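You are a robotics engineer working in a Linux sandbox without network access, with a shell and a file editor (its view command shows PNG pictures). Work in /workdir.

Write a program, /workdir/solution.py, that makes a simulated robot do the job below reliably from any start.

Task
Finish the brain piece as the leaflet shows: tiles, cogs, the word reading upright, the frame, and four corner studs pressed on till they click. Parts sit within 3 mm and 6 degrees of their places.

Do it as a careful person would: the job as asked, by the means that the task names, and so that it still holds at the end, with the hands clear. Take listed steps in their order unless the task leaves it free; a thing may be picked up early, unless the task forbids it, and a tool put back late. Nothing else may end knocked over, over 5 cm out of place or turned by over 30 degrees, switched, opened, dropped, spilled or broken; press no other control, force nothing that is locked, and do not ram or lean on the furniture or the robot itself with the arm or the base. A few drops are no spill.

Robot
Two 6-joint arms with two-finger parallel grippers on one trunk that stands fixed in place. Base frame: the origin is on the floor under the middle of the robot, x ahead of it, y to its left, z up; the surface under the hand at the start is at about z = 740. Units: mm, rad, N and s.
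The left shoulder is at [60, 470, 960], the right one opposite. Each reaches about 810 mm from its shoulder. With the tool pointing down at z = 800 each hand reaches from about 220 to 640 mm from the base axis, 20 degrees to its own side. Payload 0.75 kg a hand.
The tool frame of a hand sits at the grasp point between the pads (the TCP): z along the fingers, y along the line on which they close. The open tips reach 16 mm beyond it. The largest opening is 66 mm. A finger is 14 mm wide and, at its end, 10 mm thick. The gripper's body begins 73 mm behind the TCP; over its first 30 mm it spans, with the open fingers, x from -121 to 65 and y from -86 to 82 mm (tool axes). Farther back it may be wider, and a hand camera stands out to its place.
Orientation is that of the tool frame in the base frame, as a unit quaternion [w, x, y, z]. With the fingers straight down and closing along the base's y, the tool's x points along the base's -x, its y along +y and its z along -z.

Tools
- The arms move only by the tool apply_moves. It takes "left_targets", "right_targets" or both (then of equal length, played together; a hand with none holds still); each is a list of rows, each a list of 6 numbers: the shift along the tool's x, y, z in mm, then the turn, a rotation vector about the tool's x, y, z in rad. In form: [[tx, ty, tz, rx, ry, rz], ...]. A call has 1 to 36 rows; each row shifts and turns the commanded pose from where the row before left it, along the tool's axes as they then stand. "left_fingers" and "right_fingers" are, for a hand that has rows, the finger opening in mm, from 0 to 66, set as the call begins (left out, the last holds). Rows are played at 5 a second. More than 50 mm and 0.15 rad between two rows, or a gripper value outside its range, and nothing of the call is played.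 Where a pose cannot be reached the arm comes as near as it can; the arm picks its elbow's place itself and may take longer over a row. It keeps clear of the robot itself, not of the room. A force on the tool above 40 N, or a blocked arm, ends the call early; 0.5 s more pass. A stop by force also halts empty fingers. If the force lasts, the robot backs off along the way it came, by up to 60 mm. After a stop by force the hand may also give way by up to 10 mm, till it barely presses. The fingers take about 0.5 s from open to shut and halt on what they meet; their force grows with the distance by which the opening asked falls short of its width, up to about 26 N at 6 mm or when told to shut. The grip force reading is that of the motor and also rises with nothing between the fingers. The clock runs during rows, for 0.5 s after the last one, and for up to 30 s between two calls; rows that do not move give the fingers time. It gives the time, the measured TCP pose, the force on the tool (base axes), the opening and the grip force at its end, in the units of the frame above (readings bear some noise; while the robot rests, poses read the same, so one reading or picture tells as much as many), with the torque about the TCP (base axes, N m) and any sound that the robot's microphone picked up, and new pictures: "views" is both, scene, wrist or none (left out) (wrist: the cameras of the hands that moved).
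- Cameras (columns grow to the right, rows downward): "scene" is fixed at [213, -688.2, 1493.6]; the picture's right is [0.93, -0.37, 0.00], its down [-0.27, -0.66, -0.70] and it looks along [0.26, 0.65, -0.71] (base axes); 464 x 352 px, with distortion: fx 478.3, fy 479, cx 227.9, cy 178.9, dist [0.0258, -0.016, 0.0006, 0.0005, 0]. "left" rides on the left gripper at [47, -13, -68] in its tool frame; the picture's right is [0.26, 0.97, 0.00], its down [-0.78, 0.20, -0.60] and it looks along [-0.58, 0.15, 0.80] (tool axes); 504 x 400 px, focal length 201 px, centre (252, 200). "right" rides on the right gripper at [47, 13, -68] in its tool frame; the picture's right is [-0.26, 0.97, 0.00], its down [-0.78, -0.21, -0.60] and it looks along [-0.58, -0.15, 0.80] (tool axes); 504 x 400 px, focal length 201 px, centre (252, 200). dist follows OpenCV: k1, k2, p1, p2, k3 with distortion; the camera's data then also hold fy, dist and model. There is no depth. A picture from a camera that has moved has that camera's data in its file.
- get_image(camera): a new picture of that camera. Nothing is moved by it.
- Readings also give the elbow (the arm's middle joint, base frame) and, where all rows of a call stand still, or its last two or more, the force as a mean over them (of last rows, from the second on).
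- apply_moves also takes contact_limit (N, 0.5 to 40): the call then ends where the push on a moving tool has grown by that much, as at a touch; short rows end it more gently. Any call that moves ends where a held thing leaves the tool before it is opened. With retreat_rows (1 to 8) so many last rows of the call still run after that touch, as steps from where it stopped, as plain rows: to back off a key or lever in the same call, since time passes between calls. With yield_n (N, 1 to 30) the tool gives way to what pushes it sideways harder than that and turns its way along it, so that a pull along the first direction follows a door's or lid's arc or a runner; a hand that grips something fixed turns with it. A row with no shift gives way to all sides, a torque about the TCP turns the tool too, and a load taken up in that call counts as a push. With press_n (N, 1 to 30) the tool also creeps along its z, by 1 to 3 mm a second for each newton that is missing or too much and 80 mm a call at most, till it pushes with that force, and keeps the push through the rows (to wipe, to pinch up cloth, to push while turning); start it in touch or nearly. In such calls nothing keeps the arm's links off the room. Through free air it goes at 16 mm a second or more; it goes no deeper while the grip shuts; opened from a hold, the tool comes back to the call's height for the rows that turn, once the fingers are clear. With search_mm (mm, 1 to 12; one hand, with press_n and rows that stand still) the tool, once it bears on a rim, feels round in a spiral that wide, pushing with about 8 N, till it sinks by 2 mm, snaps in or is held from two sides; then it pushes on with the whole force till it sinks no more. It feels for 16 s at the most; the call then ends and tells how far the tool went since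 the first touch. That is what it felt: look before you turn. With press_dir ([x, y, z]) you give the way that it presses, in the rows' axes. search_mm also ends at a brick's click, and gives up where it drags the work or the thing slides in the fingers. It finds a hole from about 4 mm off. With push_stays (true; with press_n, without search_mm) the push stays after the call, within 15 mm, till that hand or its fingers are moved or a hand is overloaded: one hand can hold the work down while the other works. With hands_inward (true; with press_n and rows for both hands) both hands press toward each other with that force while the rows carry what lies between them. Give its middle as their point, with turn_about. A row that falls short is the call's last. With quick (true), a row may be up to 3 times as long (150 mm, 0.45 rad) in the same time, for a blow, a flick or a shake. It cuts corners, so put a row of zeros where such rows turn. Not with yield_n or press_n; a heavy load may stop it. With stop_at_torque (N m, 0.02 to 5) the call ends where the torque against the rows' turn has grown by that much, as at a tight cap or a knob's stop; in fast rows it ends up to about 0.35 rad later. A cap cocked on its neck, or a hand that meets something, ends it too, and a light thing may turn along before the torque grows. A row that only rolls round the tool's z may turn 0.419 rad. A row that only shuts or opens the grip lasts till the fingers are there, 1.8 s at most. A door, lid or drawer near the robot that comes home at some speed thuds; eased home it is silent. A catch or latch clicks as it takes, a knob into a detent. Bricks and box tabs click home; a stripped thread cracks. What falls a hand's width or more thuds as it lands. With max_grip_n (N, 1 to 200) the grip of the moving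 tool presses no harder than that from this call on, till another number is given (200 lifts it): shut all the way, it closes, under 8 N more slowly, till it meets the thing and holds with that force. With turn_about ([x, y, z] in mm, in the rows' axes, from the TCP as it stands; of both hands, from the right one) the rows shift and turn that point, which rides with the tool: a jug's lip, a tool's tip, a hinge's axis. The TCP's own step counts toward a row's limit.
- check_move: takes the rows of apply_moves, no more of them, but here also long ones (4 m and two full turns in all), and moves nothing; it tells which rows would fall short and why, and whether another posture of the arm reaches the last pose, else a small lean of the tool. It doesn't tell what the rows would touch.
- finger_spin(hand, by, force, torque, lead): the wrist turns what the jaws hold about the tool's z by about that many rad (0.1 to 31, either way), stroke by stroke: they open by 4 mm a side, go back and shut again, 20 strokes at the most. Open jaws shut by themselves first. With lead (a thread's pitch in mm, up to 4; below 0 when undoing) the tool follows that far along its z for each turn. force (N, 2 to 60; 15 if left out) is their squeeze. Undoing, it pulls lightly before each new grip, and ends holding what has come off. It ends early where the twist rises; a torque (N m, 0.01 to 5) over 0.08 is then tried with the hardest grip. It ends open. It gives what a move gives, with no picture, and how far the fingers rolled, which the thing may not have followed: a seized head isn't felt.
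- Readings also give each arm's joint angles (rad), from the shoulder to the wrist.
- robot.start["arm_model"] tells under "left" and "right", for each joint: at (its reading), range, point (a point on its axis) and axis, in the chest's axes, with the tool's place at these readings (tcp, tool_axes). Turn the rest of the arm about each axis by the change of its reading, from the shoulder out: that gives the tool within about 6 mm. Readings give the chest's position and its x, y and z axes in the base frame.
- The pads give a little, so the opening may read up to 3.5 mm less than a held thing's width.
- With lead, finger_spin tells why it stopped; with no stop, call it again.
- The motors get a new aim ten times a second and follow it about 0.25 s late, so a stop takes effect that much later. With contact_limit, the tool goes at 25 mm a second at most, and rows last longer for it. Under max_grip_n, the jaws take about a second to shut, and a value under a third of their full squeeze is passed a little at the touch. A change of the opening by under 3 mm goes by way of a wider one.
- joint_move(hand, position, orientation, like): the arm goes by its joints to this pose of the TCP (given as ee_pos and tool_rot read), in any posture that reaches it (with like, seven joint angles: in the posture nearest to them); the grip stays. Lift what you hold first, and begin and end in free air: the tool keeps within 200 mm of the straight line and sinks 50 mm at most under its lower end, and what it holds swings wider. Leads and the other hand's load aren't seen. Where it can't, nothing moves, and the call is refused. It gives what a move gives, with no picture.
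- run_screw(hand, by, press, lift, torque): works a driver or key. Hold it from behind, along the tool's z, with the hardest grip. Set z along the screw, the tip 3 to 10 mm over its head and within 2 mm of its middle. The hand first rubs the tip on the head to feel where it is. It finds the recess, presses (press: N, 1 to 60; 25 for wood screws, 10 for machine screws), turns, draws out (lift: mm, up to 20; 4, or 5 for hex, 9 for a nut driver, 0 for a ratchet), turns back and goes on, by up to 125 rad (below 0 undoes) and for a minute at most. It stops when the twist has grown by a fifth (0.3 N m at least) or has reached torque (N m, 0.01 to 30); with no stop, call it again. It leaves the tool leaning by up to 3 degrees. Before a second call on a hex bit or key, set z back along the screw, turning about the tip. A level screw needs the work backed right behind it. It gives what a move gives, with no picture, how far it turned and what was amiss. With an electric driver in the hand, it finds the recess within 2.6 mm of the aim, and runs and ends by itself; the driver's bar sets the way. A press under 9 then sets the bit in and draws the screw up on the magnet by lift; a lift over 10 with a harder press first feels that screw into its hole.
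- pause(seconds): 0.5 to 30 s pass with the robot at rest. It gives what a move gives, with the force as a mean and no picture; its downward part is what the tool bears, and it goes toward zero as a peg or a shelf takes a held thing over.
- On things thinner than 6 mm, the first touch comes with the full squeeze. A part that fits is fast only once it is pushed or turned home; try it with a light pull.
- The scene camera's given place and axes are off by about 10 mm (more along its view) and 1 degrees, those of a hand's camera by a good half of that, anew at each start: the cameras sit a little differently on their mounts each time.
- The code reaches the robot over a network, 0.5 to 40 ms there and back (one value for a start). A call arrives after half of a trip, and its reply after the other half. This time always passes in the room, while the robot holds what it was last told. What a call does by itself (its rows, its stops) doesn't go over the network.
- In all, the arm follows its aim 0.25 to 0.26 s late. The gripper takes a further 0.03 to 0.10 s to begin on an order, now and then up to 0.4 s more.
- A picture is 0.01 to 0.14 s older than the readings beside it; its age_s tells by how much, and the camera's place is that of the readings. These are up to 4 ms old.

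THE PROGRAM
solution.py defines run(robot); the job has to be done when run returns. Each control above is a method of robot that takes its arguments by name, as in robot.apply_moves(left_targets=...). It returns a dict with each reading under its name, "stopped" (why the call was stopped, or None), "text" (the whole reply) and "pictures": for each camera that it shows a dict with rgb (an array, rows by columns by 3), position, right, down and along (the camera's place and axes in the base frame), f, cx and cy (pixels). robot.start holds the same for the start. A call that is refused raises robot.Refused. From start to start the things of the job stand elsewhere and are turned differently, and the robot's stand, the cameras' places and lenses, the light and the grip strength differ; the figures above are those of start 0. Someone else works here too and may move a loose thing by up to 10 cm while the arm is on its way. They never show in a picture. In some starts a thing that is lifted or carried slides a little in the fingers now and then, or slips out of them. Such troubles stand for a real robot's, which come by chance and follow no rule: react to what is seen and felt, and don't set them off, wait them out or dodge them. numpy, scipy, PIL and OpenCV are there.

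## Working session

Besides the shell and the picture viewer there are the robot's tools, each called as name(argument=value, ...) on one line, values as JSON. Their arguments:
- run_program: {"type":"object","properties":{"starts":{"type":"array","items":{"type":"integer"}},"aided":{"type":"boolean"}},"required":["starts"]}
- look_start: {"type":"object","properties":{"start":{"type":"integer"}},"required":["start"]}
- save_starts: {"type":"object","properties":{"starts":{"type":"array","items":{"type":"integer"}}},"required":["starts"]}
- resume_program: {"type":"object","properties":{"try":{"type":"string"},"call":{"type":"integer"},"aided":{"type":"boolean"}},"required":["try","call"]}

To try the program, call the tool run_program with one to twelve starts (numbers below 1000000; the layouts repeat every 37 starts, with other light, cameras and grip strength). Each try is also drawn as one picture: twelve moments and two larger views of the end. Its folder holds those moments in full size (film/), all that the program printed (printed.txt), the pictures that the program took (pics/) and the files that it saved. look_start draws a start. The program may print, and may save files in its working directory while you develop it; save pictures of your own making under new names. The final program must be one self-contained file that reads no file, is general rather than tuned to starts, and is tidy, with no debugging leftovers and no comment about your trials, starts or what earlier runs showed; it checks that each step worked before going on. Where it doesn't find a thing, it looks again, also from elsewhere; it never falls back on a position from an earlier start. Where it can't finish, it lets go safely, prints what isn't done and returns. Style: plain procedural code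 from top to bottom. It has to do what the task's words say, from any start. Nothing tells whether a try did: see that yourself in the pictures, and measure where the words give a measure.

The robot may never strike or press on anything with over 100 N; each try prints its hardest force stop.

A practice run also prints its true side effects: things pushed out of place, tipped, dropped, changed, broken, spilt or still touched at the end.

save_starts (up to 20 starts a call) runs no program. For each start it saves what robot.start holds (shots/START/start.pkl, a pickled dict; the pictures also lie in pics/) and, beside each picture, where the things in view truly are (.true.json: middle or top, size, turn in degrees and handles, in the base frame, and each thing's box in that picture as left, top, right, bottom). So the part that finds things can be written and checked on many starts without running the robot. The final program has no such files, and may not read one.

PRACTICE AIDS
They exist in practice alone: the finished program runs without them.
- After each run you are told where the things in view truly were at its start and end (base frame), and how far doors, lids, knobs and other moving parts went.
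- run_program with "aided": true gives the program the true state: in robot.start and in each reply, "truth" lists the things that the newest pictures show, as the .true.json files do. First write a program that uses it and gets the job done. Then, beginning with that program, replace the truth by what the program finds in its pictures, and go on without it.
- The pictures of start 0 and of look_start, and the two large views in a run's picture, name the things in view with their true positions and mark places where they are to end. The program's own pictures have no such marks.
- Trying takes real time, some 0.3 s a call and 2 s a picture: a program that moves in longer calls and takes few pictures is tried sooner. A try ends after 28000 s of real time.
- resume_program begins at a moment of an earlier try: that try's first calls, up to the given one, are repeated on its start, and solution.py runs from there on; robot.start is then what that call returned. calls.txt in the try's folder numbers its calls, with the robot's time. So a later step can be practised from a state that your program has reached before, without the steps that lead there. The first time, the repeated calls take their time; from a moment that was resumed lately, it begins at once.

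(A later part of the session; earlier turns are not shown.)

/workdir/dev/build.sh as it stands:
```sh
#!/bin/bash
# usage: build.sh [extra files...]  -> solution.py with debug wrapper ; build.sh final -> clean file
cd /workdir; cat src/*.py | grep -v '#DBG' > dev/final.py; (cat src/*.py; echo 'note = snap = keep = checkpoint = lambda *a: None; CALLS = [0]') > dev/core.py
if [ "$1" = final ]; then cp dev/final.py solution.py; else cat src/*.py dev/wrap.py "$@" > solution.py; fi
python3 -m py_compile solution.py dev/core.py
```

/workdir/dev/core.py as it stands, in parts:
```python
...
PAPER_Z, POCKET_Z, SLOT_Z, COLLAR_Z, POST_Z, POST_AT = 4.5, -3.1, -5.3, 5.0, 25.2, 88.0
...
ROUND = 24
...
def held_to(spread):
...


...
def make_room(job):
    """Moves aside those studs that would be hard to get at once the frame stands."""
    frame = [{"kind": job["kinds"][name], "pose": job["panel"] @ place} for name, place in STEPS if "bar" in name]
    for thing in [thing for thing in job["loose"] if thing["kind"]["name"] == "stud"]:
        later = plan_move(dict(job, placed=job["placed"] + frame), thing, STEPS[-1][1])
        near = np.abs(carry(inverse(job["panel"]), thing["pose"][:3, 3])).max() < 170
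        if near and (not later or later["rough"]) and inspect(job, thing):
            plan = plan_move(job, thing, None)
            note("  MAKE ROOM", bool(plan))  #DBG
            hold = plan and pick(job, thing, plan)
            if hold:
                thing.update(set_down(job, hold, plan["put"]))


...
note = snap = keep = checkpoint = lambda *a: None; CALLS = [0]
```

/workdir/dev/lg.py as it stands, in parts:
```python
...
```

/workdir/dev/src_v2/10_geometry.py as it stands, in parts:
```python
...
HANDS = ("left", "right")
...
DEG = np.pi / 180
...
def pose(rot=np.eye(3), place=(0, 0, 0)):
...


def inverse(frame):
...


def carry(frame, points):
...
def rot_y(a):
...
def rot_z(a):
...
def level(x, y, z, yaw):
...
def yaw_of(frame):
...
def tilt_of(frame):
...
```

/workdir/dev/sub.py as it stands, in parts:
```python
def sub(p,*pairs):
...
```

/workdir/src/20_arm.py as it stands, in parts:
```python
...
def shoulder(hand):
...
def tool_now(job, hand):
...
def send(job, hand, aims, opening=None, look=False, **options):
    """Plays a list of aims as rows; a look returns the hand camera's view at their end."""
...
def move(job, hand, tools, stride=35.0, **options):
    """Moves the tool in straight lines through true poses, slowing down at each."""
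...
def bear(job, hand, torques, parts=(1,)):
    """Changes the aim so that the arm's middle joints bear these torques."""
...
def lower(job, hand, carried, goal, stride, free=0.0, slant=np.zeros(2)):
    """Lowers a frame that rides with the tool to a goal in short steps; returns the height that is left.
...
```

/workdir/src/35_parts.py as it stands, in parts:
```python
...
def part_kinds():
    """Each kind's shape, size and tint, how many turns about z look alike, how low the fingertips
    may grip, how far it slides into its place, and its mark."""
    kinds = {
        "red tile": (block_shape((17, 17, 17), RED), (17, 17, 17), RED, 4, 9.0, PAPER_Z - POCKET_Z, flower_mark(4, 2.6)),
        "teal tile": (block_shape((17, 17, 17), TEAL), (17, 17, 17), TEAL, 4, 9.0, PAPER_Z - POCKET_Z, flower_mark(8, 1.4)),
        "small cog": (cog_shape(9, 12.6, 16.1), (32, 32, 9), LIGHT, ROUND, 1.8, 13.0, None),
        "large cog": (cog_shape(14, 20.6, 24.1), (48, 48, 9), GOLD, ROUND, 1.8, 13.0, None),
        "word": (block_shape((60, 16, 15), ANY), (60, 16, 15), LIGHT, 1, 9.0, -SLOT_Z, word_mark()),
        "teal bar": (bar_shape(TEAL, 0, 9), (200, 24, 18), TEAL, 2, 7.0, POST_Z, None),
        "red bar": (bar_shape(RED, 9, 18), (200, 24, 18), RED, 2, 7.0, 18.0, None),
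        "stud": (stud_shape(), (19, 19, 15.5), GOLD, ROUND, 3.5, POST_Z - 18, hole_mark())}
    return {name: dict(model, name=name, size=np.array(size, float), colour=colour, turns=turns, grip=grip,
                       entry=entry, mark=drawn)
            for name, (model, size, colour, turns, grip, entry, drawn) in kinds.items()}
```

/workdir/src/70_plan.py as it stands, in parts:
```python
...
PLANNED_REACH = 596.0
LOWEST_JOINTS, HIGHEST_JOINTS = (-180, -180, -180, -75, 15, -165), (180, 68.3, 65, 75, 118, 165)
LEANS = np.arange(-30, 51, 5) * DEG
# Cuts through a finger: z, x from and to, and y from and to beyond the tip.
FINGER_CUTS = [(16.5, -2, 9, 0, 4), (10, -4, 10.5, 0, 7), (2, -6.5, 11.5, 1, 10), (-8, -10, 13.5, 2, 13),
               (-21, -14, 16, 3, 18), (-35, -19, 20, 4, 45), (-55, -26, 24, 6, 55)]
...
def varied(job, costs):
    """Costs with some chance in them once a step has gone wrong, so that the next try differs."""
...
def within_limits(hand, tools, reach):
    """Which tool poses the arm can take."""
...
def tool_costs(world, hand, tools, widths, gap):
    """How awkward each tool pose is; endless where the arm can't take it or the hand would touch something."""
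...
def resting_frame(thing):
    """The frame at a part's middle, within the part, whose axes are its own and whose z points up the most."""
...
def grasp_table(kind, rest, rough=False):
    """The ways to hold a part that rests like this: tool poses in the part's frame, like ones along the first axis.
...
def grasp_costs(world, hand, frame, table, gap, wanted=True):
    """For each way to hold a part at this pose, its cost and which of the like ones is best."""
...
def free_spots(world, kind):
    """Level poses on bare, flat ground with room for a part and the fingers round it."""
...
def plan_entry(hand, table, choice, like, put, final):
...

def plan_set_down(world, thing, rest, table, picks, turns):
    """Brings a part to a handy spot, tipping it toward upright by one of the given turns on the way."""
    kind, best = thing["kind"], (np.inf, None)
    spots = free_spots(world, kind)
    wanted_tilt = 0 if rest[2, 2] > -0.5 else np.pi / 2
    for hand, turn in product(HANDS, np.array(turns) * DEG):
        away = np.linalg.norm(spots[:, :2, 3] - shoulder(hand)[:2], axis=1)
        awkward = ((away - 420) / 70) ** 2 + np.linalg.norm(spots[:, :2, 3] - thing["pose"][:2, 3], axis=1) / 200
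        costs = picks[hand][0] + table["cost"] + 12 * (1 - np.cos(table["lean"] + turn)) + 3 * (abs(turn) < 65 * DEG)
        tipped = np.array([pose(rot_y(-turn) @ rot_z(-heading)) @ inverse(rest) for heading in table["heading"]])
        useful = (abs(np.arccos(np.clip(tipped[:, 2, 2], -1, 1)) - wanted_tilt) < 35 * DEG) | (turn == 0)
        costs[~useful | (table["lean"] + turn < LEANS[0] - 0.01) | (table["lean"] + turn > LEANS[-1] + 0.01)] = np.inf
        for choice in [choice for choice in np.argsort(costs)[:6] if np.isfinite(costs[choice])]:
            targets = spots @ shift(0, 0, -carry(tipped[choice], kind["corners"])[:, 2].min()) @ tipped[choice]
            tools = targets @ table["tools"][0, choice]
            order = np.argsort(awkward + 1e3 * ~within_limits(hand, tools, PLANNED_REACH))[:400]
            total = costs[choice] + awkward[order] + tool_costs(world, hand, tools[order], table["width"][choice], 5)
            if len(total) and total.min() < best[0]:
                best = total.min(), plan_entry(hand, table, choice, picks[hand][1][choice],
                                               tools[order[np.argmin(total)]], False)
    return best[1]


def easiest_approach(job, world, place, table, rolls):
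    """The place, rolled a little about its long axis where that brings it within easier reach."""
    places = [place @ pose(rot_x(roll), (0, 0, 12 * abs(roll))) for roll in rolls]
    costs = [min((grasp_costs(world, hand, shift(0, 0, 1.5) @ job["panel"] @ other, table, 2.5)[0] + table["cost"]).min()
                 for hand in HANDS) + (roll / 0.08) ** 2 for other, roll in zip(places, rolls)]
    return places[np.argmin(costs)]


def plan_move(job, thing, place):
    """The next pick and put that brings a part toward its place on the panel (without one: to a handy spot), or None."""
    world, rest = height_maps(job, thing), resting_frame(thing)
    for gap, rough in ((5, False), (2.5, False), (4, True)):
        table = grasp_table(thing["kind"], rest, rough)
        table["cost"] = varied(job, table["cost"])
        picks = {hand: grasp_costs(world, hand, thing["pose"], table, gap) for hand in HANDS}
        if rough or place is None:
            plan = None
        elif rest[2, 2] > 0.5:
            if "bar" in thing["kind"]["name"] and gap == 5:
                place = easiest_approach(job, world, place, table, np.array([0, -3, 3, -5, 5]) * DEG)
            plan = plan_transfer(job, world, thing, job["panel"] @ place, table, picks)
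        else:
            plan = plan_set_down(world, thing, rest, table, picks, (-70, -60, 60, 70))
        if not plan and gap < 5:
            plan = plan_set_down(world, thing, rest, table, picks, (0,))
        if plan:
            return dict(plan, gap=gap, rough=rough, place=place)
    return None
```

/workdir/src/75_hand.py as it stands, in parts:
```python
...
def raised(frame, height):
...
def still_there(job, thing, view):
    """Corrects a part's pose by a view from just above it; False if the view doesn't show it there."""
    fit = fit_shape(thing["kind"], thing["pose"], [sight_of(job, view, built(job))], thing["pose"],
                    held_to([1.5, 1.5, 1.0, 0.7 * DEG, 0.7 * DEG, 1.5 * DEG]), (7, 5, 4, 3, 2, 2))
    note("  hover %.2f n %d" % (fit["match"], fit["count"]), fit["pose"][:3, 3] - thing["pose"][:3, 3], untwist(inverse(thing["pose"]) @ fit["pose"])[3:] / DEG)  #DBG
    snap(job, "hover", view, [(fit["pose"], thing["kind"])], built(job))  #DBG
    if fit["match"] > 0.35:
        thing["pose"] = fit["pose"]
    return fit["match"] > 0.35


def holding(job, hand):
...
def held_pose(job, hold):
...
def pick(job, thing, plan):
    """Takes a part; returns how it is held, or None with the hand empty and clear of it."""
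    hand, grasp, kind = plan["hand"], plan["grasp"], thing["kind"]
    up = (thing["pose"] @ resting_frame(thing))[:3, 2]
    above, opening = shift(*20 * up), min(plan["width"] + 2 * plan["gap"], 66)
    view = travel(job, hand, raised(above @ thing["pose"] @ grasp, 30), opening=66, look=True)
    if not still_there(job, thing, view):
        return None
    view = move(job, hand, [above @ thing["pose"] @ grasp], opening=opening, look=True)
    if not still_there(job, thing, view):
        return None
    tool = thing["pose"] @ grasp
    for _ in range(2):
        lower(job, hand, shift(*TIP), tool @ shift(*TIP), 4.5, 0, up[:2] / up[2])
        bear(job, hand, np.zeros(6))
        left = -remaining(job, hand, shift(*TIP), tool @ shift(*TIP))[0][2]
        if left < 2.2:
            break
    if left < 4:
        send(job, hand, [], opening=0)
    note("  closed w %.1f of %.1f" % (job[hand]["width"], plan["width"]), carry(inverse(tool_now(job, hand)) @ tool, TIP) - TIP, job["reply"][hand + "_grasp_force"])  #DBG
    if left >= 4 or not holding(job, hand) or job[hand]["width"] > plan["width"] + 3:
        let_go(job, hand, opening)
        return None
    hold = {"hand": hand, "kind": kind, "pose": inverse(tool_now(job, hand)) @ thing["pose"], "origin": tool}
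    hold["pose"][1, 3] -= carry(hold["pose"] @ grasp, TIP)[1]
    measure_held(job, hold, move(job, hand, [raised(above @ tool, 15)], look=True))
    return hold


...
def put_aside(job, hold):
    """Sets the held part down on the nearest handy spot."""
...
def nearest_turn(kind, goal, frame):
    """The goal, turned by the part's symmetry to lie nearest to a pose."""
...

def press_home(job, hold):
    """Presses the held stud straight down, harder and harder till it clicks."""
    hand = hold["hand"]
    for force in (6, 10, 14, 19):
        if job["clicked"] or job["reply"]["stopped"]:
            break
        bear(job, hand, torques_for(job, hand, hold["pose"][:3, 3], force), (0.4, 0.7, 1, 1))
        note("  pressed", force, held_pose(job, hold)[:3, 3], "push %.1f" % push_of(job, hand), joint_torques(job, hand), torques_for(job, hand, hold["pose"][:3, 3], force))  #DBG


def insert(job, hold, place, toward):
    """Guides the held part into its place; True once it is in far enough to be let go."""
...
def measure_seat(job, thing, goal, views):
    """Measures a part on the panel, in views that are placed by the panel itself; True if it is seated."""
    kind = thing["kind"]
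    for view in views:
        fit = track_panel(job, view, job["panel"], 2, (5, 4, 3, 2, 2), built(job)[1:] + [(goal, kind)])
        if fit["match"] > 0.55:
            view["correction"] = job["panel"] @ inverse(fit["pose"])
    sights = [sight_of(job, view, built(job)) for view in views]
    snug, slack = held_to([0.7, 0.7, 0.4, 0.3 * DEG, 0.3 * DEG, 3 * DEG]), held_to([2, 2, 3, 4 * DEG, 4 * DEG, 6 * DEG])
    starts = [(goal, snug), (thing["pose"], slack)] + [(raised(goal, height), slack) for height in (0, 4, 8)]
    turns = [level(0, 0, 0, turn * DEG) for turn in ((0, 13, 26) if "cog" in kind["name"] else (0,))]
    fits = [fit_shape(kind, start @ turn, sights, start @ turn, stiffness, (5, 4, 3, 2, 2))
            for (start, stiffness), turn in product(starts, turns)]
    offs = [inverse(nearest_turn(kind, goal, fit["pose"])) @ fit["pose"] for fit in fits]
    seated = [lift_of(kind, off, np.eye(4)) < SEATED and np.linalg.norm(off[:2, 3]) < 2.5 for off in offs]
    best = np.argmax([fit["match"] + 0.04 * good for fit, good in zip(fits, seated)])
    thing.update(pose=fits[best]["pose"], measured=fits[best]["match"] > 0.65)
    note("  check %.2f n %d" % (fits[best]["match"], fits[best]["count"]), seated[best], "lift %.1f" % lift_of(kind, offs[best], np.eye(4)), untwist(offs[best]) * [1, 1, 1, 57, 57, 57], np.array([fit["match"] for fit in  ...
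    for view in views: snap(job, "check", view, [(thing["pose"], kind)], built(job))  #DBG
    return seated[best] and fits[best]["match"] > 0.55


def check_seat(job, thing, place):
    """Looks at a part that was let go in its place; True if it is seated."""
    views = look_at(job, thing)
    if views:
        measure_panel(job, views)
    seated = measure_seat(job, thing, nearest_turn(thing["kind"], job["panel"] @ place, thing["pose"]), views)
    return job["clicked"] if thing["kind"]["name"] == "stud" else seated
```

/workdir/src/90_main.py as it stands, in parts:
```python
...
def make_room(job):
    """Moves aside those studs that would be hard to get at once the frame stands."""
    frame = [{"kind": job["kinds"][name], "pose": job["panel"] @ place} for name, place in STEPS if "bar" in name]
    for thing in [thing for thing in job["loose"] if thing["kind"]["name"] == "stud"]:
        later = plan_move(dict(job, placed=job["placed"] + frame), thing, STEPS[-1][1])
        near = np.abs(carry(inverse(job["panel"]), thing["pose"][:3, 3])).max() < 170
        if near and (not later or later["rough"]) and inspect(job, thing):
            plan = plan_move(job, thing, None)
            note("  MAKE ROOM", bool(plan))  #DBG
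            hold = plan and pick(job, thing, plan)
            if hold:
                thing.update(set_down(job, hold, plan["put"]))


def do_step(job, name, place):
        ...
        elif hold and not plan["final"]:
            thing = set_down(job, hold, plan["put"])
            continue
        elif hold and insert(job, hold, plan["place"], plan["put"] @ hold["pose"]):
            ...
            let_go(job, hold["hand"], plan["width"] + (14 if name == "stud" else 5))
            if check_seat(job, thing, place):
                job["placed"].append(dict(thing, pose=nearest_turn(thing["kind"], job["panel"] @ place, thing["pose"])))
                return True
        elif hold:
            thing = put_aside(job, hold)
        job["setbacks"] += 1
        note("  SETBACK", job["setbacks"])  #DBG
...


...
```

```bash
cd /workdir; awk -F'|' '($1>=28 && $1<=33) || ($1>=82 && $1<=131)' runs/018_start11/notes.txt | grep -v '    lower\|    feel' | cut -c1-200 | head -50;  python dev/lg.py 018_start11 97 103 | cut -c1-200
```

```text
28|90|107 KEYS right 8
28|90|163 SURVEY True [448.16  46.96] -90.41516753734076 [('teal bar', '0.90', 534, 232), ('teal bar', '0.87', 386, 352), ('red bar', '0.86', 554, -198), ('red bar', '0.82', 612, -202), ('word', '0.58
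28|90|163 STEP 0 red tile
28|90|166   travel right 0 [ 389.96 -202.28  837.15]
30|108|180   inspect red tile True 0.88 [ 399.01 -253.55  754.88] tilt 0 yaw -15 False
30|108|181   plan right final True gap 5 rough False tip 0 lean 10 10 reach 378 573 [423.88   7.36 779.42]
30|108|182   travel right 0 [ 399.18 -252.93  822.9 ]
31|112|185   hover 0.00 n 90 [0. 0. 0.] [0. 0. 0.]
31|112|185   SETBACK 1
31|112|187   travel right 0 [ 393.34 -203.78  837.53]
33|117|203   inspect red tile False 0.00 [ 409.37 -241.52  754.46] tilt 90 yaw 0 False
33|117|203   SETBACK 2
33|117|203   travel right 0 [ 310. -400.  980.]
82|220|303   panel 0.89 n 773 [ 0.03 -0.03 -0.2 ] [-0.01 -0.04  0.01] [448.27  47.16]
82|220|304   check 0.77 n 105 True lift 0.1 [-0.7  -0.25  0.02  0.12  0.22  0.51] [0.75 0.77 0.77 0.77 0.43]
82|220|304 STEP 1 teal tile
82|220|305   travel right 0 [ 310. -400.  980.]
84|226|310   travel left 0 [456.26 237.45 837.15]
86|231|315   inspect teal tile True 0.89 [412.81 216.25 754.68] tilt 0 yaw -110 False
86|231|315   plan left final True gap 5 rough False tip 0 lean 20 20 reach 367 581 [490.21  11.8  780.2 ]
86|231|315   travel left 0 [410.69 217.01 823.48]
87|234|318   hover 0.89 n 90 [ 0.49 -0.38  0.26] [ 1.05  0.08 -0.14]
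88|236|320   hover 0.87 n 90 [-0.08  0.11  0.32] [0.59 0.4  0.1 ]
97|243|325   closed w 16.4 of 17.0 [ 0.23 -0.36 -0.97] 33.3
98|245|327   held 0.73 n 53 w 16.4 [ 0.35  0.21 -0.37] [-0.8  -0.11 -0.26]
98|245|328   travel left 0 [490.34  11.69 812.49]
99|250|331   held 0.91 n 53 w 16.4 [ 0.09  1.23 -0.2 ] [ 0.17 -0.05  0.45]
99|250|331   panel 0.89 n 100 [-0.4  -0.27  0.12] [ 0.19 -0.03 -0.05] [448.07  46.89]
99|250|332   travel left 0 [490.1   11.94 812.92]
100|252|334 STOPPED stopped in row 6 (left hand): the force on the tool passed its limit at 40 N (the readings are from after the stop); the commanded pose is now the measured one
100|252|334   held 0.90 n 50 w 16.4 [ 0.24  0.61 -0.43] [-0.3   0.08  0.81]
100|252|334   panel 0.90 n 149 [ 0.23  0.11 -0.  ] [0.01 0.   0.05] [448.27  46.98]
100|252|334   travel left 0 [490.11  12.92 813.53]
101|254|336 STOPPED stopped in row 7 (left hand): the force on the tool passed its limit at 40 N (the readings are from after the stop); the commanded pose is now the measured one
101|254|336 ASTRAY left [  2.72  22.04  46.31 -17.4  -60.6   29.54]
101|254|337   held 0.89 n 50 w 16.4 [ 0.08  0.06 -0.29] [-0.21 -0.03  0.41]
101|254|337   panel 0.93 n 197 [0.1  0.15 0.02] [-0.01 -0.09 -0.04] [448.38  47.02]
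124|272|353   held 0.87 n 33 w 16.4 [-0.13  0.2  -0.17] [ 0.66  0.08 -1.03]
124|272|353   close 0.85 n 77 [-0.41  0.07  0.22]
124|272|353   left 6.2 tilt 1.8 [-1.57  0.35  5.84]
126|276|358   held 0.84 n 30 w 16.4 [-0.18  0.59 -0.04] [ 0.33 -0.15 -0.2 ]
126|276|358   close 0.89 n 70 [-0.38  0.16 -0.09]
126|276|358   left 0.6 tilt 2.6 [-0.5  -0.04  0.12]
128|279|360 ASTRAY left [ 1.48  9.41 -3.05 -7.11  8.57  4.65]
129|280|362   travel left 0 [517.8   45.54 846.85]
131|285|367   panel 0.91 n 443 [ 0.19  0.18 -0.02] [ 0.11 -0.05 -0.01] [448.02  47.4 ]
131|285|369   check 0.92 n 110 True lift 0.0 [-0.38  0.06 -0.01 -0.15  0.04 -0.08] [0.92 0.91 0.92 0.91 0.44]
131|285|369 STEP 2 small cog
131|285|370   travel left 0 [310. 400. 980.]
97 apply_moves left 2 sum [0. 0. 0.] 0.0 pos [411.8 214.9 772.7] F [-0.5 -1.1  0.9] M [0.31 0.16 0.05] w 16.4  
98 apply_moves left 6 sum [-15.1   -0.9  -41.31] None pos [410.9 215.2 807.5] F [ 10.6  -8.1 -10. ] M [-0.23 -0.23 -0.11] w 16.4  
99 apply_moves left 20 sum [-177.13  -63.38   80.95] None pos [492.1  14.  804.2] F [ 6.5 -4.9  5. ] M [ 0.23  0.25 -0.1 ] w 16.4  
100 apply_moves left 11 sum [ 3.06  1.57 -2.94] None pos [491.2  16.1 816.2] F [ 11.6 -11.1   1.5] M [ 0.29  0.18 -0.11] w 16.4  stopped in row 6 (left hand): the force on the tool passed i
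101 apply_moves left 11 sum [2.09 1.71 2.69] None pos [494.4  13.1 835.7] F [-6.3  5.1 -1.4] M [-0.18 -0.22  0.03] w 16.4  stopped in row 7 (left hand): the force on the tool passed i
102 apply_moves left 1 sum [ 2.64 -0.2   3.37] None pos [494.5  13.3 835.6] F [ 9.2 -8.1  2.2] M [ 0.13  0.36 -0.1 ] w 16.4  
103 apply_moves left 1 sum [ 0.48 -0.2   2.2 ] None pos [494.5  13.3 835.4] F [ 4.  -3.5  3.9] M [ 0.18  0.32 -0.04] w 16.4  
```

```bash
cd /workdir; awk -F'|' '($1>=256 && $1<=318) || ($1>=385 && $1<=412)' runs/018_start11/notes.txt | grep -v '    feel' | cut -c1-180 | awk '!/    lower/ || (NR%3==0)' | head -90
```

```text
256|546|634   panel 0.88 n 627 [-0.15  0.01  0.05] [0.04 0.02 0.05] [447.95  47.35]
256|546|636   check 0.85 n 112 True lift 0.9 [-0.03 -0.25  0.83  0.05 -0.37  0.  ] [0.84 0.43 0.84 0.85 0.48 0.85 0.85 0.49 0.85 0.85 0.48 0.85 0.85 0.51 0.85]
256|546|636 STEP 4 word
256|546|637   travel left 0 [607.86 156.27 855.24]
258|553|644   inspect word True 0.85 [596.2  105.6  753.16] tilt 0 yaw 32 False
258|553|644   plan left final True gap 5 rough False tip 0 lean 15 15 reach 594 591 [397.34  25.78 775.87]
258|553|645   travel left 0 [592.13 111.99 820.82]
259|560|650   hover 0.87 n 155 [-1.35  1.13 -0.89] [3.81 0.37 0.03]
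260|562|652 ASTRAY left [  -2.15  103.7  -206.45    1.59  109.53   -8.37]
260|562|652   hover 0.80 n 155 [-0.42  1.06 -0.37] [ 3.17  0.29 -0.05]
261|563|653 SHORT  row 1 (row 1: joint 2 at its end (1 is at the shoulder); short by 7.0 mm and 0.017 rad)
263|564|655     lower 9.6 push -0.7 [1.6  0.48] -0.24 [ 0.51  1.93 -0.08 -0.1   0.3  -0.01] tilt 4.3
266|567|657     lower 4.9 push -0.0 [-0.78  0.02] -0.02 [ 0.15  2.21  1.17 -0.06 -0.22  0.01] tilt 5.1
269|569|659     lower 4.3 push 0.7 [-2.57 -0.76] 0.05 [ 0.03  2.82  1.79  0.11 -0.34  0.05] tilt 5.5
272|572|662   closed w 59.0 of 60.0 [1.36 0.34 1.09] 32.4
273|573|664 ASTRAY left [  -4.07   77.97 -228.23    0.02  105.95    2.48]
273|573|664   held 0.84 n 139 w 59.0 [ 0.11 -2.88  0.2 ] [-2.06 -0.05  1.25]
273|573|664   OUT OF REACH True
274|574|668   travel left 60 [591.83 143.7  792.48]
276|589|681   held 0.79 n 139 w 59.0 [ 0.18 -0.05  0.05] [-0.16 -0.1   0.49]
277|590|682     lower 17.4 push -0.4 [-1.58 -2.34] -0.17 [-0.2   2.22  1.46  0.06 -0.39  0.03] tilt 0.2
280|592|684     lower 3.8 push 0.8 [ 0.98 -0.27] -0.39 [-0.31  3.09 -0.57 -0.05 -0.31 -0.05] tilt 0.5
284|598|689   SETBACK 1
284|598|689   travel left 0 [612.47 189.31 855.01]
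286|606|698   inspect word True 0.84 [603.52 144.26 753.25] tilt 0 yaw 91 False
286|606|698   plan left final True gap 5 rough False tip 0 lean 15 15 reach 584 591 [397.34  25.78 775.87]
286|606|698   travel left 0 [595.94 144.12 820.92]
287|614|704   hover 0.94 n 155 [-0.35 -0.25 -0.45] [-0.1   0.25 -0.11]
288|616|706   hover 0.94 n 155 [-0.27  0.14 -0.42] [ 0.59  0.28 -0.  ]
290|617|707     lower 18.1 push 0.7 [-2.21  0.8 ] -0.07 [ 0.18  3.18  1.99  0.11 -0.33 -0.03] tilt 0.7
293|619|709     lower 5.7 push -0.5 [0.29 0.73] -0.24 [-0.08  2.52 -0.06  0.   -0.26 -0.04] tilt 0.4
296|621|711     lower 0.1 push -1.0 [-0.08 -0.48] -0.03 [ 0.23  2.18  0.2   0.07 -0.34  0.01] tilt 0.4
298|624|713   closed w 58.7 of 60.0 [-0.89  0.25  0.14] 33.2
299|625|716   held 0.94 n 137 w 58.7 [-0.02  0.55  0.12] [0.49 0.03 0.22]
299|625|716   travel left 0 [396.88  25.86 807.65]
300|633|724   held 0.95 n 137 w 58.7 [ 0.28 -0.39  0.08] [-0.   -0.   -0.31]
300|633|724   panel 0.91 n 323 [-3.31  0.91 -0.23] [ 0.04 -0.01  1.41] [444.14  49.49]
300|633|724     lower 33.7 push -0.3 [-3.5  -2.95] 1.11 [-0.25  2.63  1.84 -0.06 -0.32  0.04] tilt 0.9
303|636|727     lower 17.1 push -4.2 [ 0.65 -0.02] -0.06 [-0.26  0.32  1.24  0.08 -0.29  0.01] tilt 1.0
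306|638|730     lower 11.3 push 0.1 [0.1  1.14] 0.24 [-0.01  2.54 -0.85 -0.05  0.22 -0.  ] tilt 0.8
309|641|732     lower 6.0 push 0.2 [ 0.23 -0.39] 0.02 [ 0.36  2.69  0.01  0.02 -0.18  0.06] tilt 1.0
312|643|735     lower 0.5 push -0.1 [-0.19 -0.52] -0.12 [ 0.07  2.51  0.02 -0.01 -0.33  0.  ] tilt 1.0
313|644|737   held 0.97 n 92 w 58.7 [-0.02 -0.42  0.01] [-0.05  0.02 -0.22]
313|644|737   close 0.91 n 271 [ 0.09 -0.17  0.26]
313|644|737   left 1.3 tilt 1.0 [-0.25  0.5   0.79]
315|647|740   travel left 0 [433.72  30.81 862.54]
316|650|742 STOPPED stopped in row 9 (left hand): the force on the tool passed its limit at 40 N (the readings are from after the stop); the commanded pose is now the measured one
316|650|742 ASTRAY left [  30.15 -184.19  273.13   22.03 -281.67  794.3 ]
317|651|744 STOPPED stopped in row 3 (left hand): the force on the tool passed its limit at 40 N (the readings are from after the stop); the commanded pose is now the measured one
317|651|744 ASTRAY left [-109.83 -234.69  414.84   16.67 -344.34  556.24]
317|651|745   panel 0.84 n 715 [-0.09  0.2  -0.17] [-0.06  0.01  0.12] [444.   49.6]
317|651|748   check 0.96 n 214 True lift 0.0 [ 0.11  0.74 -0.59  1.75 -0.75 -0.2 ] [0.96 0.96 0.96 0.96 0.96]
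317|651|751 STEP 5 teal bar
318|654|754   travel left 0 [574.52 252.79 921.31]
386|757|882   held 0.85 n 113 w 22.8 [-0.01 -0.16  0.03] [-0.08 -0.04 -0.26]
386|757|882   close 0.99 n 49 [-0.06  0.02 -0.18]
386|757|882   left 20.7 tilt 0.9 [-0.04 -0.19 19.69]
387|758|883     lower 20.6 push -0.7 [0.08 0.09] 0.14 [ 0.41  1.88 -1.08  0.01  0.18 -0.02] tilt 1.0
390|760|887     lower 15.6 push 0.1 [-0.52 -0.74] -0.21 [ 0.33  2.38 -1.06 -0.03  0.28  0.  ] tilt 0.8
393|762|891 STOPPED stopped in row 1 (left hand): the force on the tool passed its limit at 40 N (the readings are from after the stop); the commanded pose is now the measured one
395|764|894     lower 11.4 push -1.3 [-0.77 -0.7 ] -0.21 [ 0.01  1.52  0.68 -0.01 -0.39 -0.  ] tilt 1.1
396|765|895   STALLED
397|766|898   held 0.85 n 102 w 22.8 [-0.11  0.25 -0.05] [0.05 0.09 0.22]
397|766|898   close 0.91 n 112 [ 0.15 -0.38  0.06]
397|766|898   left 11.7 tilt 1.4 [-0.81  0.05  9.86]
398|769|903     lower 6.3 push -2.3 [-0.49 -0.15] -0.16 [ 0.22  0.91  0.57  0.04 -0.15 -0.01] tilt 1.5
401|771|906     lower 3.6 push 0.8 [-0.63 -0.14] -0.05 [ 0.51  2.78 -0.6  -0.07  0.1   0.05] tilt 1.6
404|774|911   held 0.79 n 98 w 22.8 [ 0.13 -0.87  0.05] [-0.21 -0.06 -0.74]
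404|774|911   close 0.92 n 133 [ 0.39 -0.77 -0.32]
404|774|911   left 0.9 tilt 0.7 [-0.59  0.23  0.35]
407|777|914 ASTRAY left [ 0.12  9.93 -6.34 -3.19  7.36  1.62]
408|778|917   travel left 0 [310. 400. 980.]
410|784|921   travel right 0 [403.62 -78.04 927.67]
412|790|928   panel 0.91 n 709 [ 0.41  0.08 -0.44] [-0.08  0.02  0.06] [444.37  48.47]
412|790|930   check 0.76 n 245 True lift 0.3 [-0.57  0.42  0.06  0.41 -0.09  0.09] [0.75 0.76 0.76 0.76 0.76]
412|790|930 STEP 7 red bar
412|790|932   travel right 0 [ 526.29 -163.86  921.31]
```

```bash
cd /workdir; python dev/sn.py 018_start11 258 273 inspect,hover 60 3 4; grep -h ' hover ' runs/018_*/notes.txt runs/016_*/notes.txt | python -c "
import sys,re,numpy as np
v=np.array([[float(x) for b in re.findall(r'\[([^\]]*)\]',l) for x in b.split()] for l in sys.stdin])
t=np.hypot(v[:,3],v[:,4]); print(len(t),np.percentile(t,[50,75,90,95,99,100]))"
```

```text
4
817 [0.23194827 0.57558666 1.11978422 1.49369333 2.32145097 3.82792372]
```

View /workdir/dev/a.png

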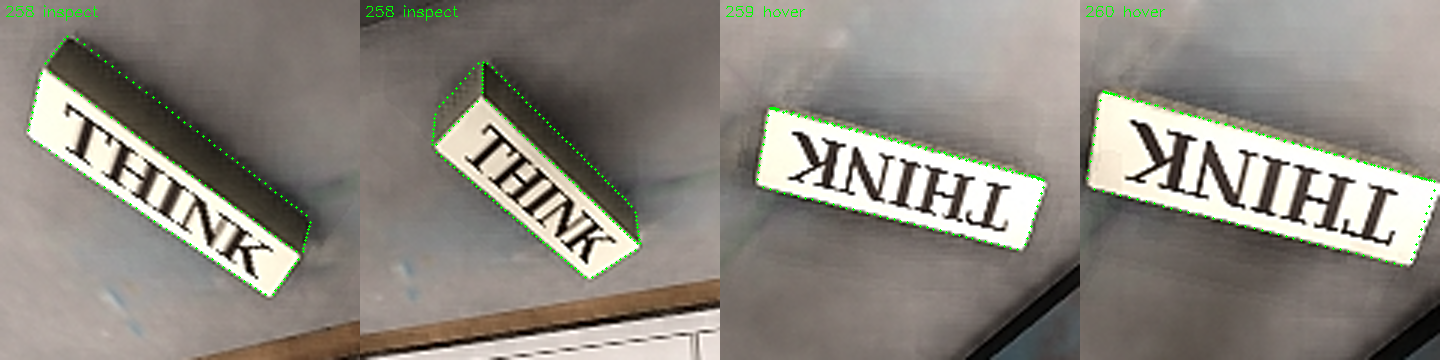

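```bash
cd /workdir; cp -r src dev/src_v3; cat dev/sub.py; cat > /tmp/e1.py <<'E'
import sys; sys.path.insert(0,'/workdir/dev')
from sub import sub
s=open('/workdir/src/70_plan.py').read()
a=s.index('def plan_set_down'); b=s.index('def easiest_approach')
new='''def tipped_by(rest, heading, turn):
    """The pose of a part that was taken from this heading, once the hand has leaned on by a turn."""
    return pose(rot_y(-turn) @ rot_z(-heading)) @ inverse(rest)


def tipping_costs(rest, table, turn):
    """For each way to hold a part, how awkward it is to tip it by this turn; endless unless that helps to right it."""
    tilts = np.array([tilt_of(tipped_by(rest, heading, turn)) for heading in table["heading"]])
    helps = (abs(tilts - np.pi / 2 * (rest[2, 2] < -0.5)) < 35 * DEG) | (turn == 0)
    lean = table["lean"] + turn
    costs = table["cost"] + 12 * (1 - np.cos(lean)) + 3 * (abs(turn) < 65 * DEG)
    return np.where(helps & (lean > LEANS[0] - 0.01) & (lean < LEANS[-1] + 0.01), costs, np.inf)


def onward_cost(world, kind, frame):
    """How awkward it will be to go on righting a part that is let go in this pose."""
    rest = resting_frame({"kind": kind, "pose": frame})
    if rest[2, 2] > 0.5:
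        return 0.0
    settled = level(*(frame @ rest)[:2, 3], 0, yaw_of(frame @ rest)) @ inverse(rest)
    settled = raised(settled, carry(frame, kind["corners"])[:, 2].min() - carry(settled, kind["corners"])[:, 2].min())
    table = grasp_table(kind, rest)
    costs = np.min([tipping_costs(rest, table, turn) for turn in TIPPING_TURNS], axis=0)
    return min((grasp_costs(world, hand, settled, table, 5, np.isfinite(costs))[0] + costs).min() for hand in HANDS)


def plan_set_down(job, world, thing, rest, table, picks, turns):
    """Brings a part to a handy spot, tipping it toward upright by one of the given turns on the way."""
    kind, options = thing["kind"], []
    spots = free_spots(world, kind)
    for hand, turn in product(HANDS, turns):
        away = np.linalg.norm(spots[:, :2, 3] - shoulder(hand)[:2], axis=1)
        awkward = ((away - 420) / 70) ** 2 + np.linalg.norm(spots[:, :2, 3] - thing["pose"][:2, 3], axis=1) / 200
        costs = picks[hand][0] + tipping_costs(rest, table, turn)
        for choice in [choice for choice in np.argsort(costs)[:6] if np.isfinite(costs[choice])]:
            tipped = tipped_by(rest, table["heading"][choice], turn)
            tools = spots @ raised(tipped, -carry(tipped, kind["corners"])[:, 2].min()) @ table["tools"][0, choice]
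            order = np.argsort(awkward + 1e3 * ~within_limits(hand, tools, PLANNED_REACH))[:400]
            totals = costs[choice] + awkward[order] + tool_costs(world, hand, tools[order], table["width"][choice], 5)
            options += [(total, hand, choice, tool) for total, tool in zip(varied(job, totals), tools[order]) if total < np.inf]
    best, tried = (np.inf, None), []
    for total, hand, choice, tool in sorted(options, key=lambda option: option[0]):
        frame = tool @ inverse(table["tools"][0, choice])
        if total >= best[0] or len(tried) >= 60:
            break
        if not any((abs(frame - other)[:3] < [0.3, 0.3, 0.3, 30]).all() for other in tried):
            tried.append(frame)
            total += min(onward_cost(world, kind, frame), 50)
            if total < best[0]:
                best = total, plan_entry(hand, table, choice, picks[hand][1][choice], tool, False)
    return best[1]


'''
open('/workdir/src/70_plan.py','w').write(s[:a]+new+s[b:])
sub('/workdir/src/70_plan.py',
 ('plan_set_down(world, thing, rest, table, picks, (-70, -60, 60, 70))','plan_set_down(job, world, thing, rest, table, picks, TIPPING_TURNS)'),
 ('plan_set_down(world, thing, rest, table, picks, (0,))','plan_set_down(job, world, thing, rest, table, picks, [0.0])'),
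 ('LEANS = np.arange(-30, 51, 5) * DEG\n','LEANS = np.arange(-30, 51, 5) * DEG\nTIPPING_TURNS = np.array([-70, -60, 60, 70]) * DEG\n'))
sub('/workdir/src/35_parts.py',('GOLD, ROUND, 3.5, POST_Z','GOLD, ROUND, 4.5, POST_Z'))
sub('/workdir/src/75_hand.py',
 ('held_to([1.5, 1.5, 1.0, 0.7 * DEG, 0.7 * DEG, 1.5 * DEG])','held_to([1.5, 1.5, 0.8, 0.35 * DEG, 0.35 * DEG, 1.5 * DEG])'),
 ('''    if left >= 4 or not holding(job, hand) or job[hand]["width"] > plan["width"] + 3:''','''    if left >= 4 or job["clicked"] or not holding(job, hand) or job[hand]["width"] > plan["width"] + 3:'''),
 ('''def press_home(job, hold):
    """Presses the held stud straight down, harder and harder till it clicks."""
    hand = hold["hand"]
    for force in (6, 10, 14, 19):
        if job["clicked"] or job["reply"]["stopped"]:
            break
''','''def grip_higher(job, hold):
    """Takes a stud that stands on its post a little higher up, so that the fingertips keep off the frame."""
    hand, frame = hold["hand"], held_pose(job, hold)
    bear(job, hand, np.zeros(6))
    tool = raised(tool_now(job, hand), 3)
    send(job, hand, [], opening=30)
    move(job, hand, [raised(tool, 12)], stride=8)
    lower(job, hand, np.eye(4), tool, 3.5)
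    bear(job, hand, np.zeros(6))
    send(job, hand, [], opening=0)
    hold["pose"] = inverse(tool_now(job, hand)) @ frame
    note("  regripped", tool_now(job, hand)[:3, 3] - tool[:3, 3], job[hand]["width"])  #DBG


def press_home(job, hold, forces):
    """Presses the held stud straight down, harder and harder till it clicks."""
    hand = hold["hand"]
    for force in forces:
        if job["clicked"] or job["reply"]["stopped"]:
            break
'''),
 ('''            press_home(job, hold)
''','''            press_home(job, hold, (6, 10, 14))
            if not job["clicked"]:
                grip_higher(job, hold)
                press_home(job, hold, (6, 12, 19))
'''),
 ('''measured=fits[best]["match"] > 0.65)''','''measured=fits[best]["match"] > (0.45 if seated[best] else 0.65))'''),
 ('''    seated = measure_seat(job, thing, nearest_turn(thing["kind"], job["panel"] @ place, thing["pose"]), views)
    return job["clicked"] if thing["kind"]["name"] == "stud" else seated
''','''    return measure_seat(job, thing, nearest_turn(thing["kind"], job["panel"] @ place, thing["pose"]), views)
'''))
sub('/workdir/src/90_main.py',
 ('''        hold = plan and pick(job, thing, plan)
        if not plan:''','''        hold, seated = plan and pick(job, thing, plan), False
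        if not plan:'''),
 ('''            if check_seat(job, thing, place):
                job["placed"].append(dict(thing, pose=nearest_turn(thing["kind"], job["panel"] @ place, thing["pose"])))
                return True
        elif hold:
            thing = put_aside(job, hold)
''','''            seated = check_seat(job, thing, place)
        elif hold:
            thing = put_aside(job, hold)
        if job["clicked"] if name == "stud" else seated:
            job["placed"].append({"kind": job["kinds"][name], "pose": nearest_turn(job["kinds"][name], job["panel"] @ place, (thing or spotted)["pose"])})
            return True
'''))
E
python /tmp/e1.py; grep -n '"placed"' src/*.py; cat src/10_geometry.py | sed -n 1,95p; cat dev/p1.py
```

```text
def sub(p,*pairs):
    s=open('/workdir/'+p).read()
    for a,b in pairs:
        assert s.count(a)==1,(p,a,s.count(a)); s=s.replace(a,b)
    open('/workdir/'+p,'w').write(s)
src/55_survey.py:15:           "placed": [], "loose": [], "missed": [], "clicked": False, "surveys": 0, "setbacks": 0,
src/60_detect.py:109:    return [(job["panel"], job["panel shape"])] + [(thing["pose"], thing["kind"]) for thing in job["placed"]]
src/60_detect.py:115:    for thing in job["placed"]:
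src/60_detect.py:141:    for thing in job["placed"]:
src/60_detect.py:150:        needed = sum(name == kind["name"] for name, _ in STEPS) - sum(thing["kind"] is kind for thing in job["placed"])
src/90_main.py:61:        later = plan_move(dict(job, placed=job["placed"] + frame), thing, STEPS[-1][1])
src/90_main.py:97:                job["placed"].append(dict(thing, pose=nearest_turn(thing["kind"], job["panel"] @ place, thing["pose"])))
src/90_main.py:115:            note("STEP", len(job["placed"]), name); checkpoint(job, len(job["placed"]))  #DBG
src/90_main.py:122:    for name, _ in STEPS[len(job["placed"]):]:
src/90_main.py:124:    note("END", len(job["placed"]), *(np.round(job[hand]["band"] * 1e3).tolist() for hand in HANDS), [job[hand]["drag"] for hand in HANDS])  #DBG
"""Builds the brain piece: tiles, cogs, word, frame bars and corner studs.

The hand cameras measure everything. Known shapes are fitted to the edges in their pictures; the
panel serves as the target on which each arm is calibrated. Poses are 4x4 matrices, in mm and rad.
"""
from itertools import product

import cv2
import numpy as np
from scipy.spatial import ConvexHull
from scipy.spatial.transform import Rotation

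HANDS = ("left", "right")
SIDE = {"left": 1.0, "right": -1.0}
DEG = np.pi / 180
UP = np.array([0.0, 0.0, 1.0])


# ---------------------------------------------------------------- poses

def pose(rot=np.eye(3), place=(0, 0, 0)):
    out = np.eye(4)
    out[:3, :3] = rot
    out[:3, 3] = place
    return out


def inverse(frame):
    return pose(frame[:3, :3].T, -frame[:3, :3].T @ frame[:3, 3])


def carry(frame, points):
    return np.asarray(points, float) @ frame[:3, :3].T + frame[:3, 3]


def shift(x, y, z):
    return pose(place=(x, y, z))


def twist(step):
    """The pose of a shift followed by a rotation vector."""
    return pose(cv2.Rodrigues(np.array(step[3:], float))[0], step[:3])


def untwist(frame):
    return np.r_[frame[:3, 3], Rotation.from_matrix(frame[:3, :3]).as_rotvec()]


def rot_x(a):
    return np.array([[1, 0, 0], [0, np.cos(a), -np.sin(a)], [0, np.sin(a), np.cos(a)]])


def rot_y(a):
    return np.array([[np.cos(a), 0, np.sin(a)], [0, 1, 0], [-np.sin(a), 0, np.cos(a)]])


def rot_z(a):
    return np.array([[np.cos(a), -np.sin(a), 0], [np.sin(a), np.cos(a), 0], [0, 0, 1]])


def level(x, y, z, yaw):
    return pose(rot_z(yaw), (x, y, z))


def yaw_of(frame):
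    return np.arctan2(frame[1, 0], frame[0, 0])


def tilt_of(frame):
    return np.arccos(np.clip(frame[2, 2], -1, 1))


def wrap(angle, period=2 * np.pi):
    return (angle + period / 2) % period - period / 2


def unit(vectors):
    return vectors / (np.linalg.norm(vectors, axis=-1, keepdims=True) + 1e-12)


def tool_rot(heading, lean):
    """Fingers down, their tips leaning toward the heading, which is also where the camera looks."""
    return rot_z(heading) @ rot_y(-lean) @ np.diag([-1.0, 1.0, -1.0])


def heading_of(tool):
    return np.arctan2(-tool[0, 1], tool[1, 1])


def frame_shift_matrix(frame):
    """Turns a small twist given in a frame into the same motion given in its parent."""
    rot, place = frame[:3, :3], frame[:3, 3]
    return np.block([[rot, np.cross(place, rot.T).T], [np.zeros((3, 3)), rot]])


import sys,pickle,time; sys.path.insert(0,'dev'); from core import *
np.set_printoptions(suppress=True,linewidth=200,precision=1)
T=pickle.load(open('dev/truth0.pkl','rb'))
NAME={'red flower tile':'red tile','teal flower tile':'teal tile','small cog':'small cog','large cog':'large cog','word block':'word','teal frame bar':'teal bar','red frame bar':'red bar','corner stud':'stud'}
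K=part_kinds(); PS=panel_shape()
def mk(S):
    p=[t for t in T[S] if 'panel' in t['name']][0]; b=[t for t in T[S] if 'board' in t['name']][0]
    SL=float(__import__('os').environ.get('SL',0)); p=dict(p,centre=np.add(p['centre'],[SL,0,0]))
    job={'kinds':K,'panel shape':PS,'panel':level(*p['centre'][:2],756,p['yaw']*DEG),'placed':[],'loose':[],'setbacks':0,'chance':np.random.default_rng(0)}
    B=level(*b['centre'][:2],740,(b['yaw']+90)*DEG); job['board']=B,shape([], [box_corners((-160, -390, -5), (160, 390, 6))])
    stand = [[x, y, z] for y in (-212.0, 212.0) for x, z in ((-5, 0), (-5, 6), (128, 268), (200, 268), (200, 0))]
    job['leaflet']=B@shift(176,0,0),shape([],[np.array(stand)])
    for t in T[S]:
        if t['name'] in NAME:
            k=K[NAME[t['name']]]; c=np.array(t['centre'],float); R=rot_z(t['yaw']*DEG)
            if t['tilt']>60: R=R@rot_x(t['tilt']*DEG)
            elif t['tilt']>2: c[2]=746+k['size'][2]/2
            else: c[2]=t['foot_top_z'][0]+k['size'][2]/2
            job['loose'].append({'kind':k,'pose':pose(R,c)@shift(0,0,-k['size'][2]/2)})
    return job
for S in map(int,sys.argv[1:]) if __name__=='__main__' else []:
    job=mk(S); line=[]; t0=time.time()
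    for name,g in STEPS:
        goal=job['panel']@g
        th=min((t for t in job['loose'] if t['kind']['name']==name),key=lambda t:np.linalg.norm(t['pose'][:2,3]-goal[:2,3])); s=''
        for n in range(6):
            pl=plan_move(job,th,g)
            if not pl: s+='FAIL%s'%th['pose'][:2,3]; break
            tool=th['pose']@pl['grasp']; s+='%s%d'%(pl['hand'][0],round(np.degrees(np.arctan2(-tool[2,0],-tool[2,2]))))+'R'*pl['rough']+('T%d'%round(tilt_of(pl['place'])/DEG))*bool(tilt_of(pl['place'])>0.01)+('!%d'%max(wrist_reach(pl['hand'],tool),wrist_reach(pl['hand'],pl['put'])))*bool(max(wrist_reach(pl['hand'],tool),wrist_reach(pl['hand'],pl['put']))>585)+'g'*(pl['gap']<3)
            th['pose']=pl['put']@inverse(pl['grasp'])
            if pl['final']: break
            r=resting_frame(th); f=th['pose']@r; th['pose']=level(*f[:2,3],ground_at(job,*f[:2,3])+(abs(r[:3,:3]).T@th['kind']['size'])[2]/2,yaw_of(f))@inverse(r); s+='>(%d,%d)'%tuple(f[:2,3])
        job['loose']=[t for t in job['loose'] if t is not th]; th['pose']=goal; job['placed'].append(th); line.append(s)
    print(S,' '.join(line),'%.0fs'%(time.time()-t0),flush=True)Traceback (most recent call last):
  File "/tmp/e1.py", line 60, in <module>
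    sub('/workdir/src/70_plan.py',
    ~~~^^^^^^^^^^^^^^^^^^^^^^^^^^^
     ('plan_set_down(world, thing, rest, table, picks, (-70, -60, 60, 70))','plan_set_down(job, world, thing, rest, table, picks, TIPPING_TURNS)'),
     ^^^^^^^^^^^^^^^^^^^^^^^^^^^^^^^^^^^^^^^^^^^^^^^^^^^^^^^^^^^^^^^^^^^^^^^^^^^^^^^^^^^^^^^^^^^^^^^^^^^^^^^^^^^^^^^^^^^^^^^^^^^^^^^^^^^^^^^^^^^^^^
     ('plan_set_down(world, thing, rest, table, picks, (0,))','plan_set_down(job, world, thing, rest, table, picks, [0.0])'),
     ^^^^^^^^^^^^^^^^^^^^^^^^^^^^^^^^^^^^^^^^^^^^^^^^^^^^^^^^^^^^^^^^^^^^^^^^^^^^^^^^^^^^^^^^^^^^^^^^^^^^^^^^^^^^^^^^^^^^^^^^
     ('LEANS = np.arange(-30, 51, 5) * DEG\n','LEANS = np.arange(-30, 51, 5) * DEG\nTIPPING_TURNS = np.array([-70, -60, 60, 70]) * DEG\n'))
     ^^^^^^^^^^^^^^^^^^^^^^^^^^^^^^^^^^^^^^^^^^^^^^^^^^^^^^^^^^^^^^^^^^^^^^^^^^^^^^^^^^^^^^^^^^^^^^^^^^^^^^^^^^^^^^^^^^^^^^^^^^^^^^^^^^^^^^
  File "/workdir/dev/sub.py", line 2, in sub
    s=open('/workdir/'+p).read()
      ~~~~^^^^^^^^^^^^^^^
FileNotFoundError: [Errno 2] No such file or directory: '/workdir//workdir/src/70_plan.py'
```

```bash
cd /workdir; cp dev/src_v3/70_plan.py src/70_plan.py; sed -i "s#sub('/workdir/src#sub('src#" /tmp/e1.py; python - <<'E'
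s=open('/tmp/e1.py').read()
s=s.replace('''{"kind": job["kinds"][name], "pose": nearest_turn(job["kinds"][name], job["panel"] @ place, (thing or spotted)["pose"])}''','''{"kind": job["kinds"][name], "pose": job["panel"] @ place}''')
open('/tmp/e1.py','w').write(s)
E
python /tmp/e1.py; sed -n 100,161p src/60_detect.py; dev/build.sh; SL=0 python dev/p1.py 0 3 9 28 30
```

```text
def ground_at(job, x, y):
    u, v = in_frame(job["panel"], x, y)
    return np.select([box_depth(51, 53)(u - 12, v - 12) > 0, box_depth(100, 100)(u, v) > 0, board_depth(job, x, y) > 0],
                     [PANEL_Z + PAPER_Z, PANEL_Z, BOARD_Z], TABLE_Z)


def built(job):
    """The panel and what is already on it, each as a pose and a shape."""
    return [(job["panel"], job["panel shape"])] + [(thing["pose"], thing["kind"]) for thing in job["placed"]]


def shift_panel(job, frame):
    """Notes that the panel has slid to this pose, with all that is on it."""
    frame = level(*frame[:2, 3], PANEL_Z, yaw_of(frame))
    for thing in job["placed"]:
        thing["pose"] = frame @ inverse(job["panel"]) @ thing["pose"]
    job["panel"] = frame


def middle_of(thing):
    return carry(thing["pose"], UP * thing["kind"]["size"][2] / 2)


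def footprint(kind, frame):
    """How far each place on the map lies inside a part's outline."""
    u, v = in_frame(frame, *map_grid(MAP_CELL))
    half = kind["size"] / 2
    return box_depth(*half[:2])(u, v) if half[0] > half[1] else half[0] - np.hypot(u, v)


def detect(job, views):
    """Lists the loose parts that the views show, as many of each kind as are still needed."""
    x, y = map_grid(MAP_CELL)
    u, v = in_frame(job["leaflet"][0], x, y)
    free = (table_depth(job, x, y) > -5) & ~((u > -8) & (abs(v) < 214))
    maps = {tint: evidence * free for tint, evidence in evidence_maps(job, views, BOARD_Z + 7, [job["leaflet"]]).items()}
    u, v = in_frame(job["panel"], x, y)
    for centre in CORNERS + list(AXLES.values()):
        maps[GOLD] *= np.hypot(u - centre[0], v - centre[1]) > 12
    maps[LIGHT] *= box_depth(58, 59)(u - 12, v - 12) < 0
    for thing in job["placed"]:
        maps[thing["kind"]["colour"]] *= footprint(thing["kind"], thing["pose"]) < -20
    job["loose"] = []
    for kind in sorted(job["kinds"].values(), key=lambda kind: -kind["size"][0]):
        half, evidence = kind["size"] / 2, maps[kind["colour"]]
        if half[0] > half[1]:
            depth, turns = box_depth(*half[:2]), np.arange(0, 180, 3 if half[0] > 50 else 10) * DEG
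        else:
            depth, turns = (lambda u, v: half[0] - np.hypot(u, v)), [0.0]
        needed = sum(name == kind["name"] for name, _ in STEPS) - sum(thing["kind"] is kind for thing in job["placed"])
        trust = np.prod([1 - 0.3 * (footprint(kind, thing["pose"]) > -10) for thing in job["missed"] if thing["kind"] is kind], 0)
        for _ in range(needed):
            score, yaws = scan(evidence, depth, half[0] + 14, turns, (1, 99), (-11, -4), 2 if half[0] > 50 else 1)
            best, frame = peak(score * (score > LEAST_CONTRAST) * trust, yaws, 0)
            if best > 0:
                evidence *= footprint(kind, frame) < -8
                maps[LIGHT] *= footprint(kind, frame) < -4
                frame[2, 3] = ground_at(job, *frame[:2, 3])
                job["loose"].append({"kind": kind, "pose": frame, "score": best})


0 r15g>(494,-408)r-30>(482,-408)r0 r25 r10 l10 r15 l5 l0>(302,0)r0 r0 r15 l0 l20 r0 r10 14s
3 r15 l15 r20 l20 r40 l0>(302,-48)r15 l0 r10>(302,-48)l0 r0 r45 r10 l20 l45>(482,408)l15 25s
9 r5 l-30!587 r20 l5 l0g>(374,168)l45>(386,192)l10 l-5 l0>(302,0)r0 r0 r20T3 l0 l25 r0 r10 21s
28 l10 l20 r35 l15 l15!590 l0 l10!593 r0 r35!587 l40>(362,192)l40>(362,192)l0 r10>(302,0)l10 r10 l35 13s
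30 r20 l15 r0 l20 r25 l0 l-30 r5 r0 r-5 l45>(302,120)l45>(302,120)l-10 r20 l25 12s
```

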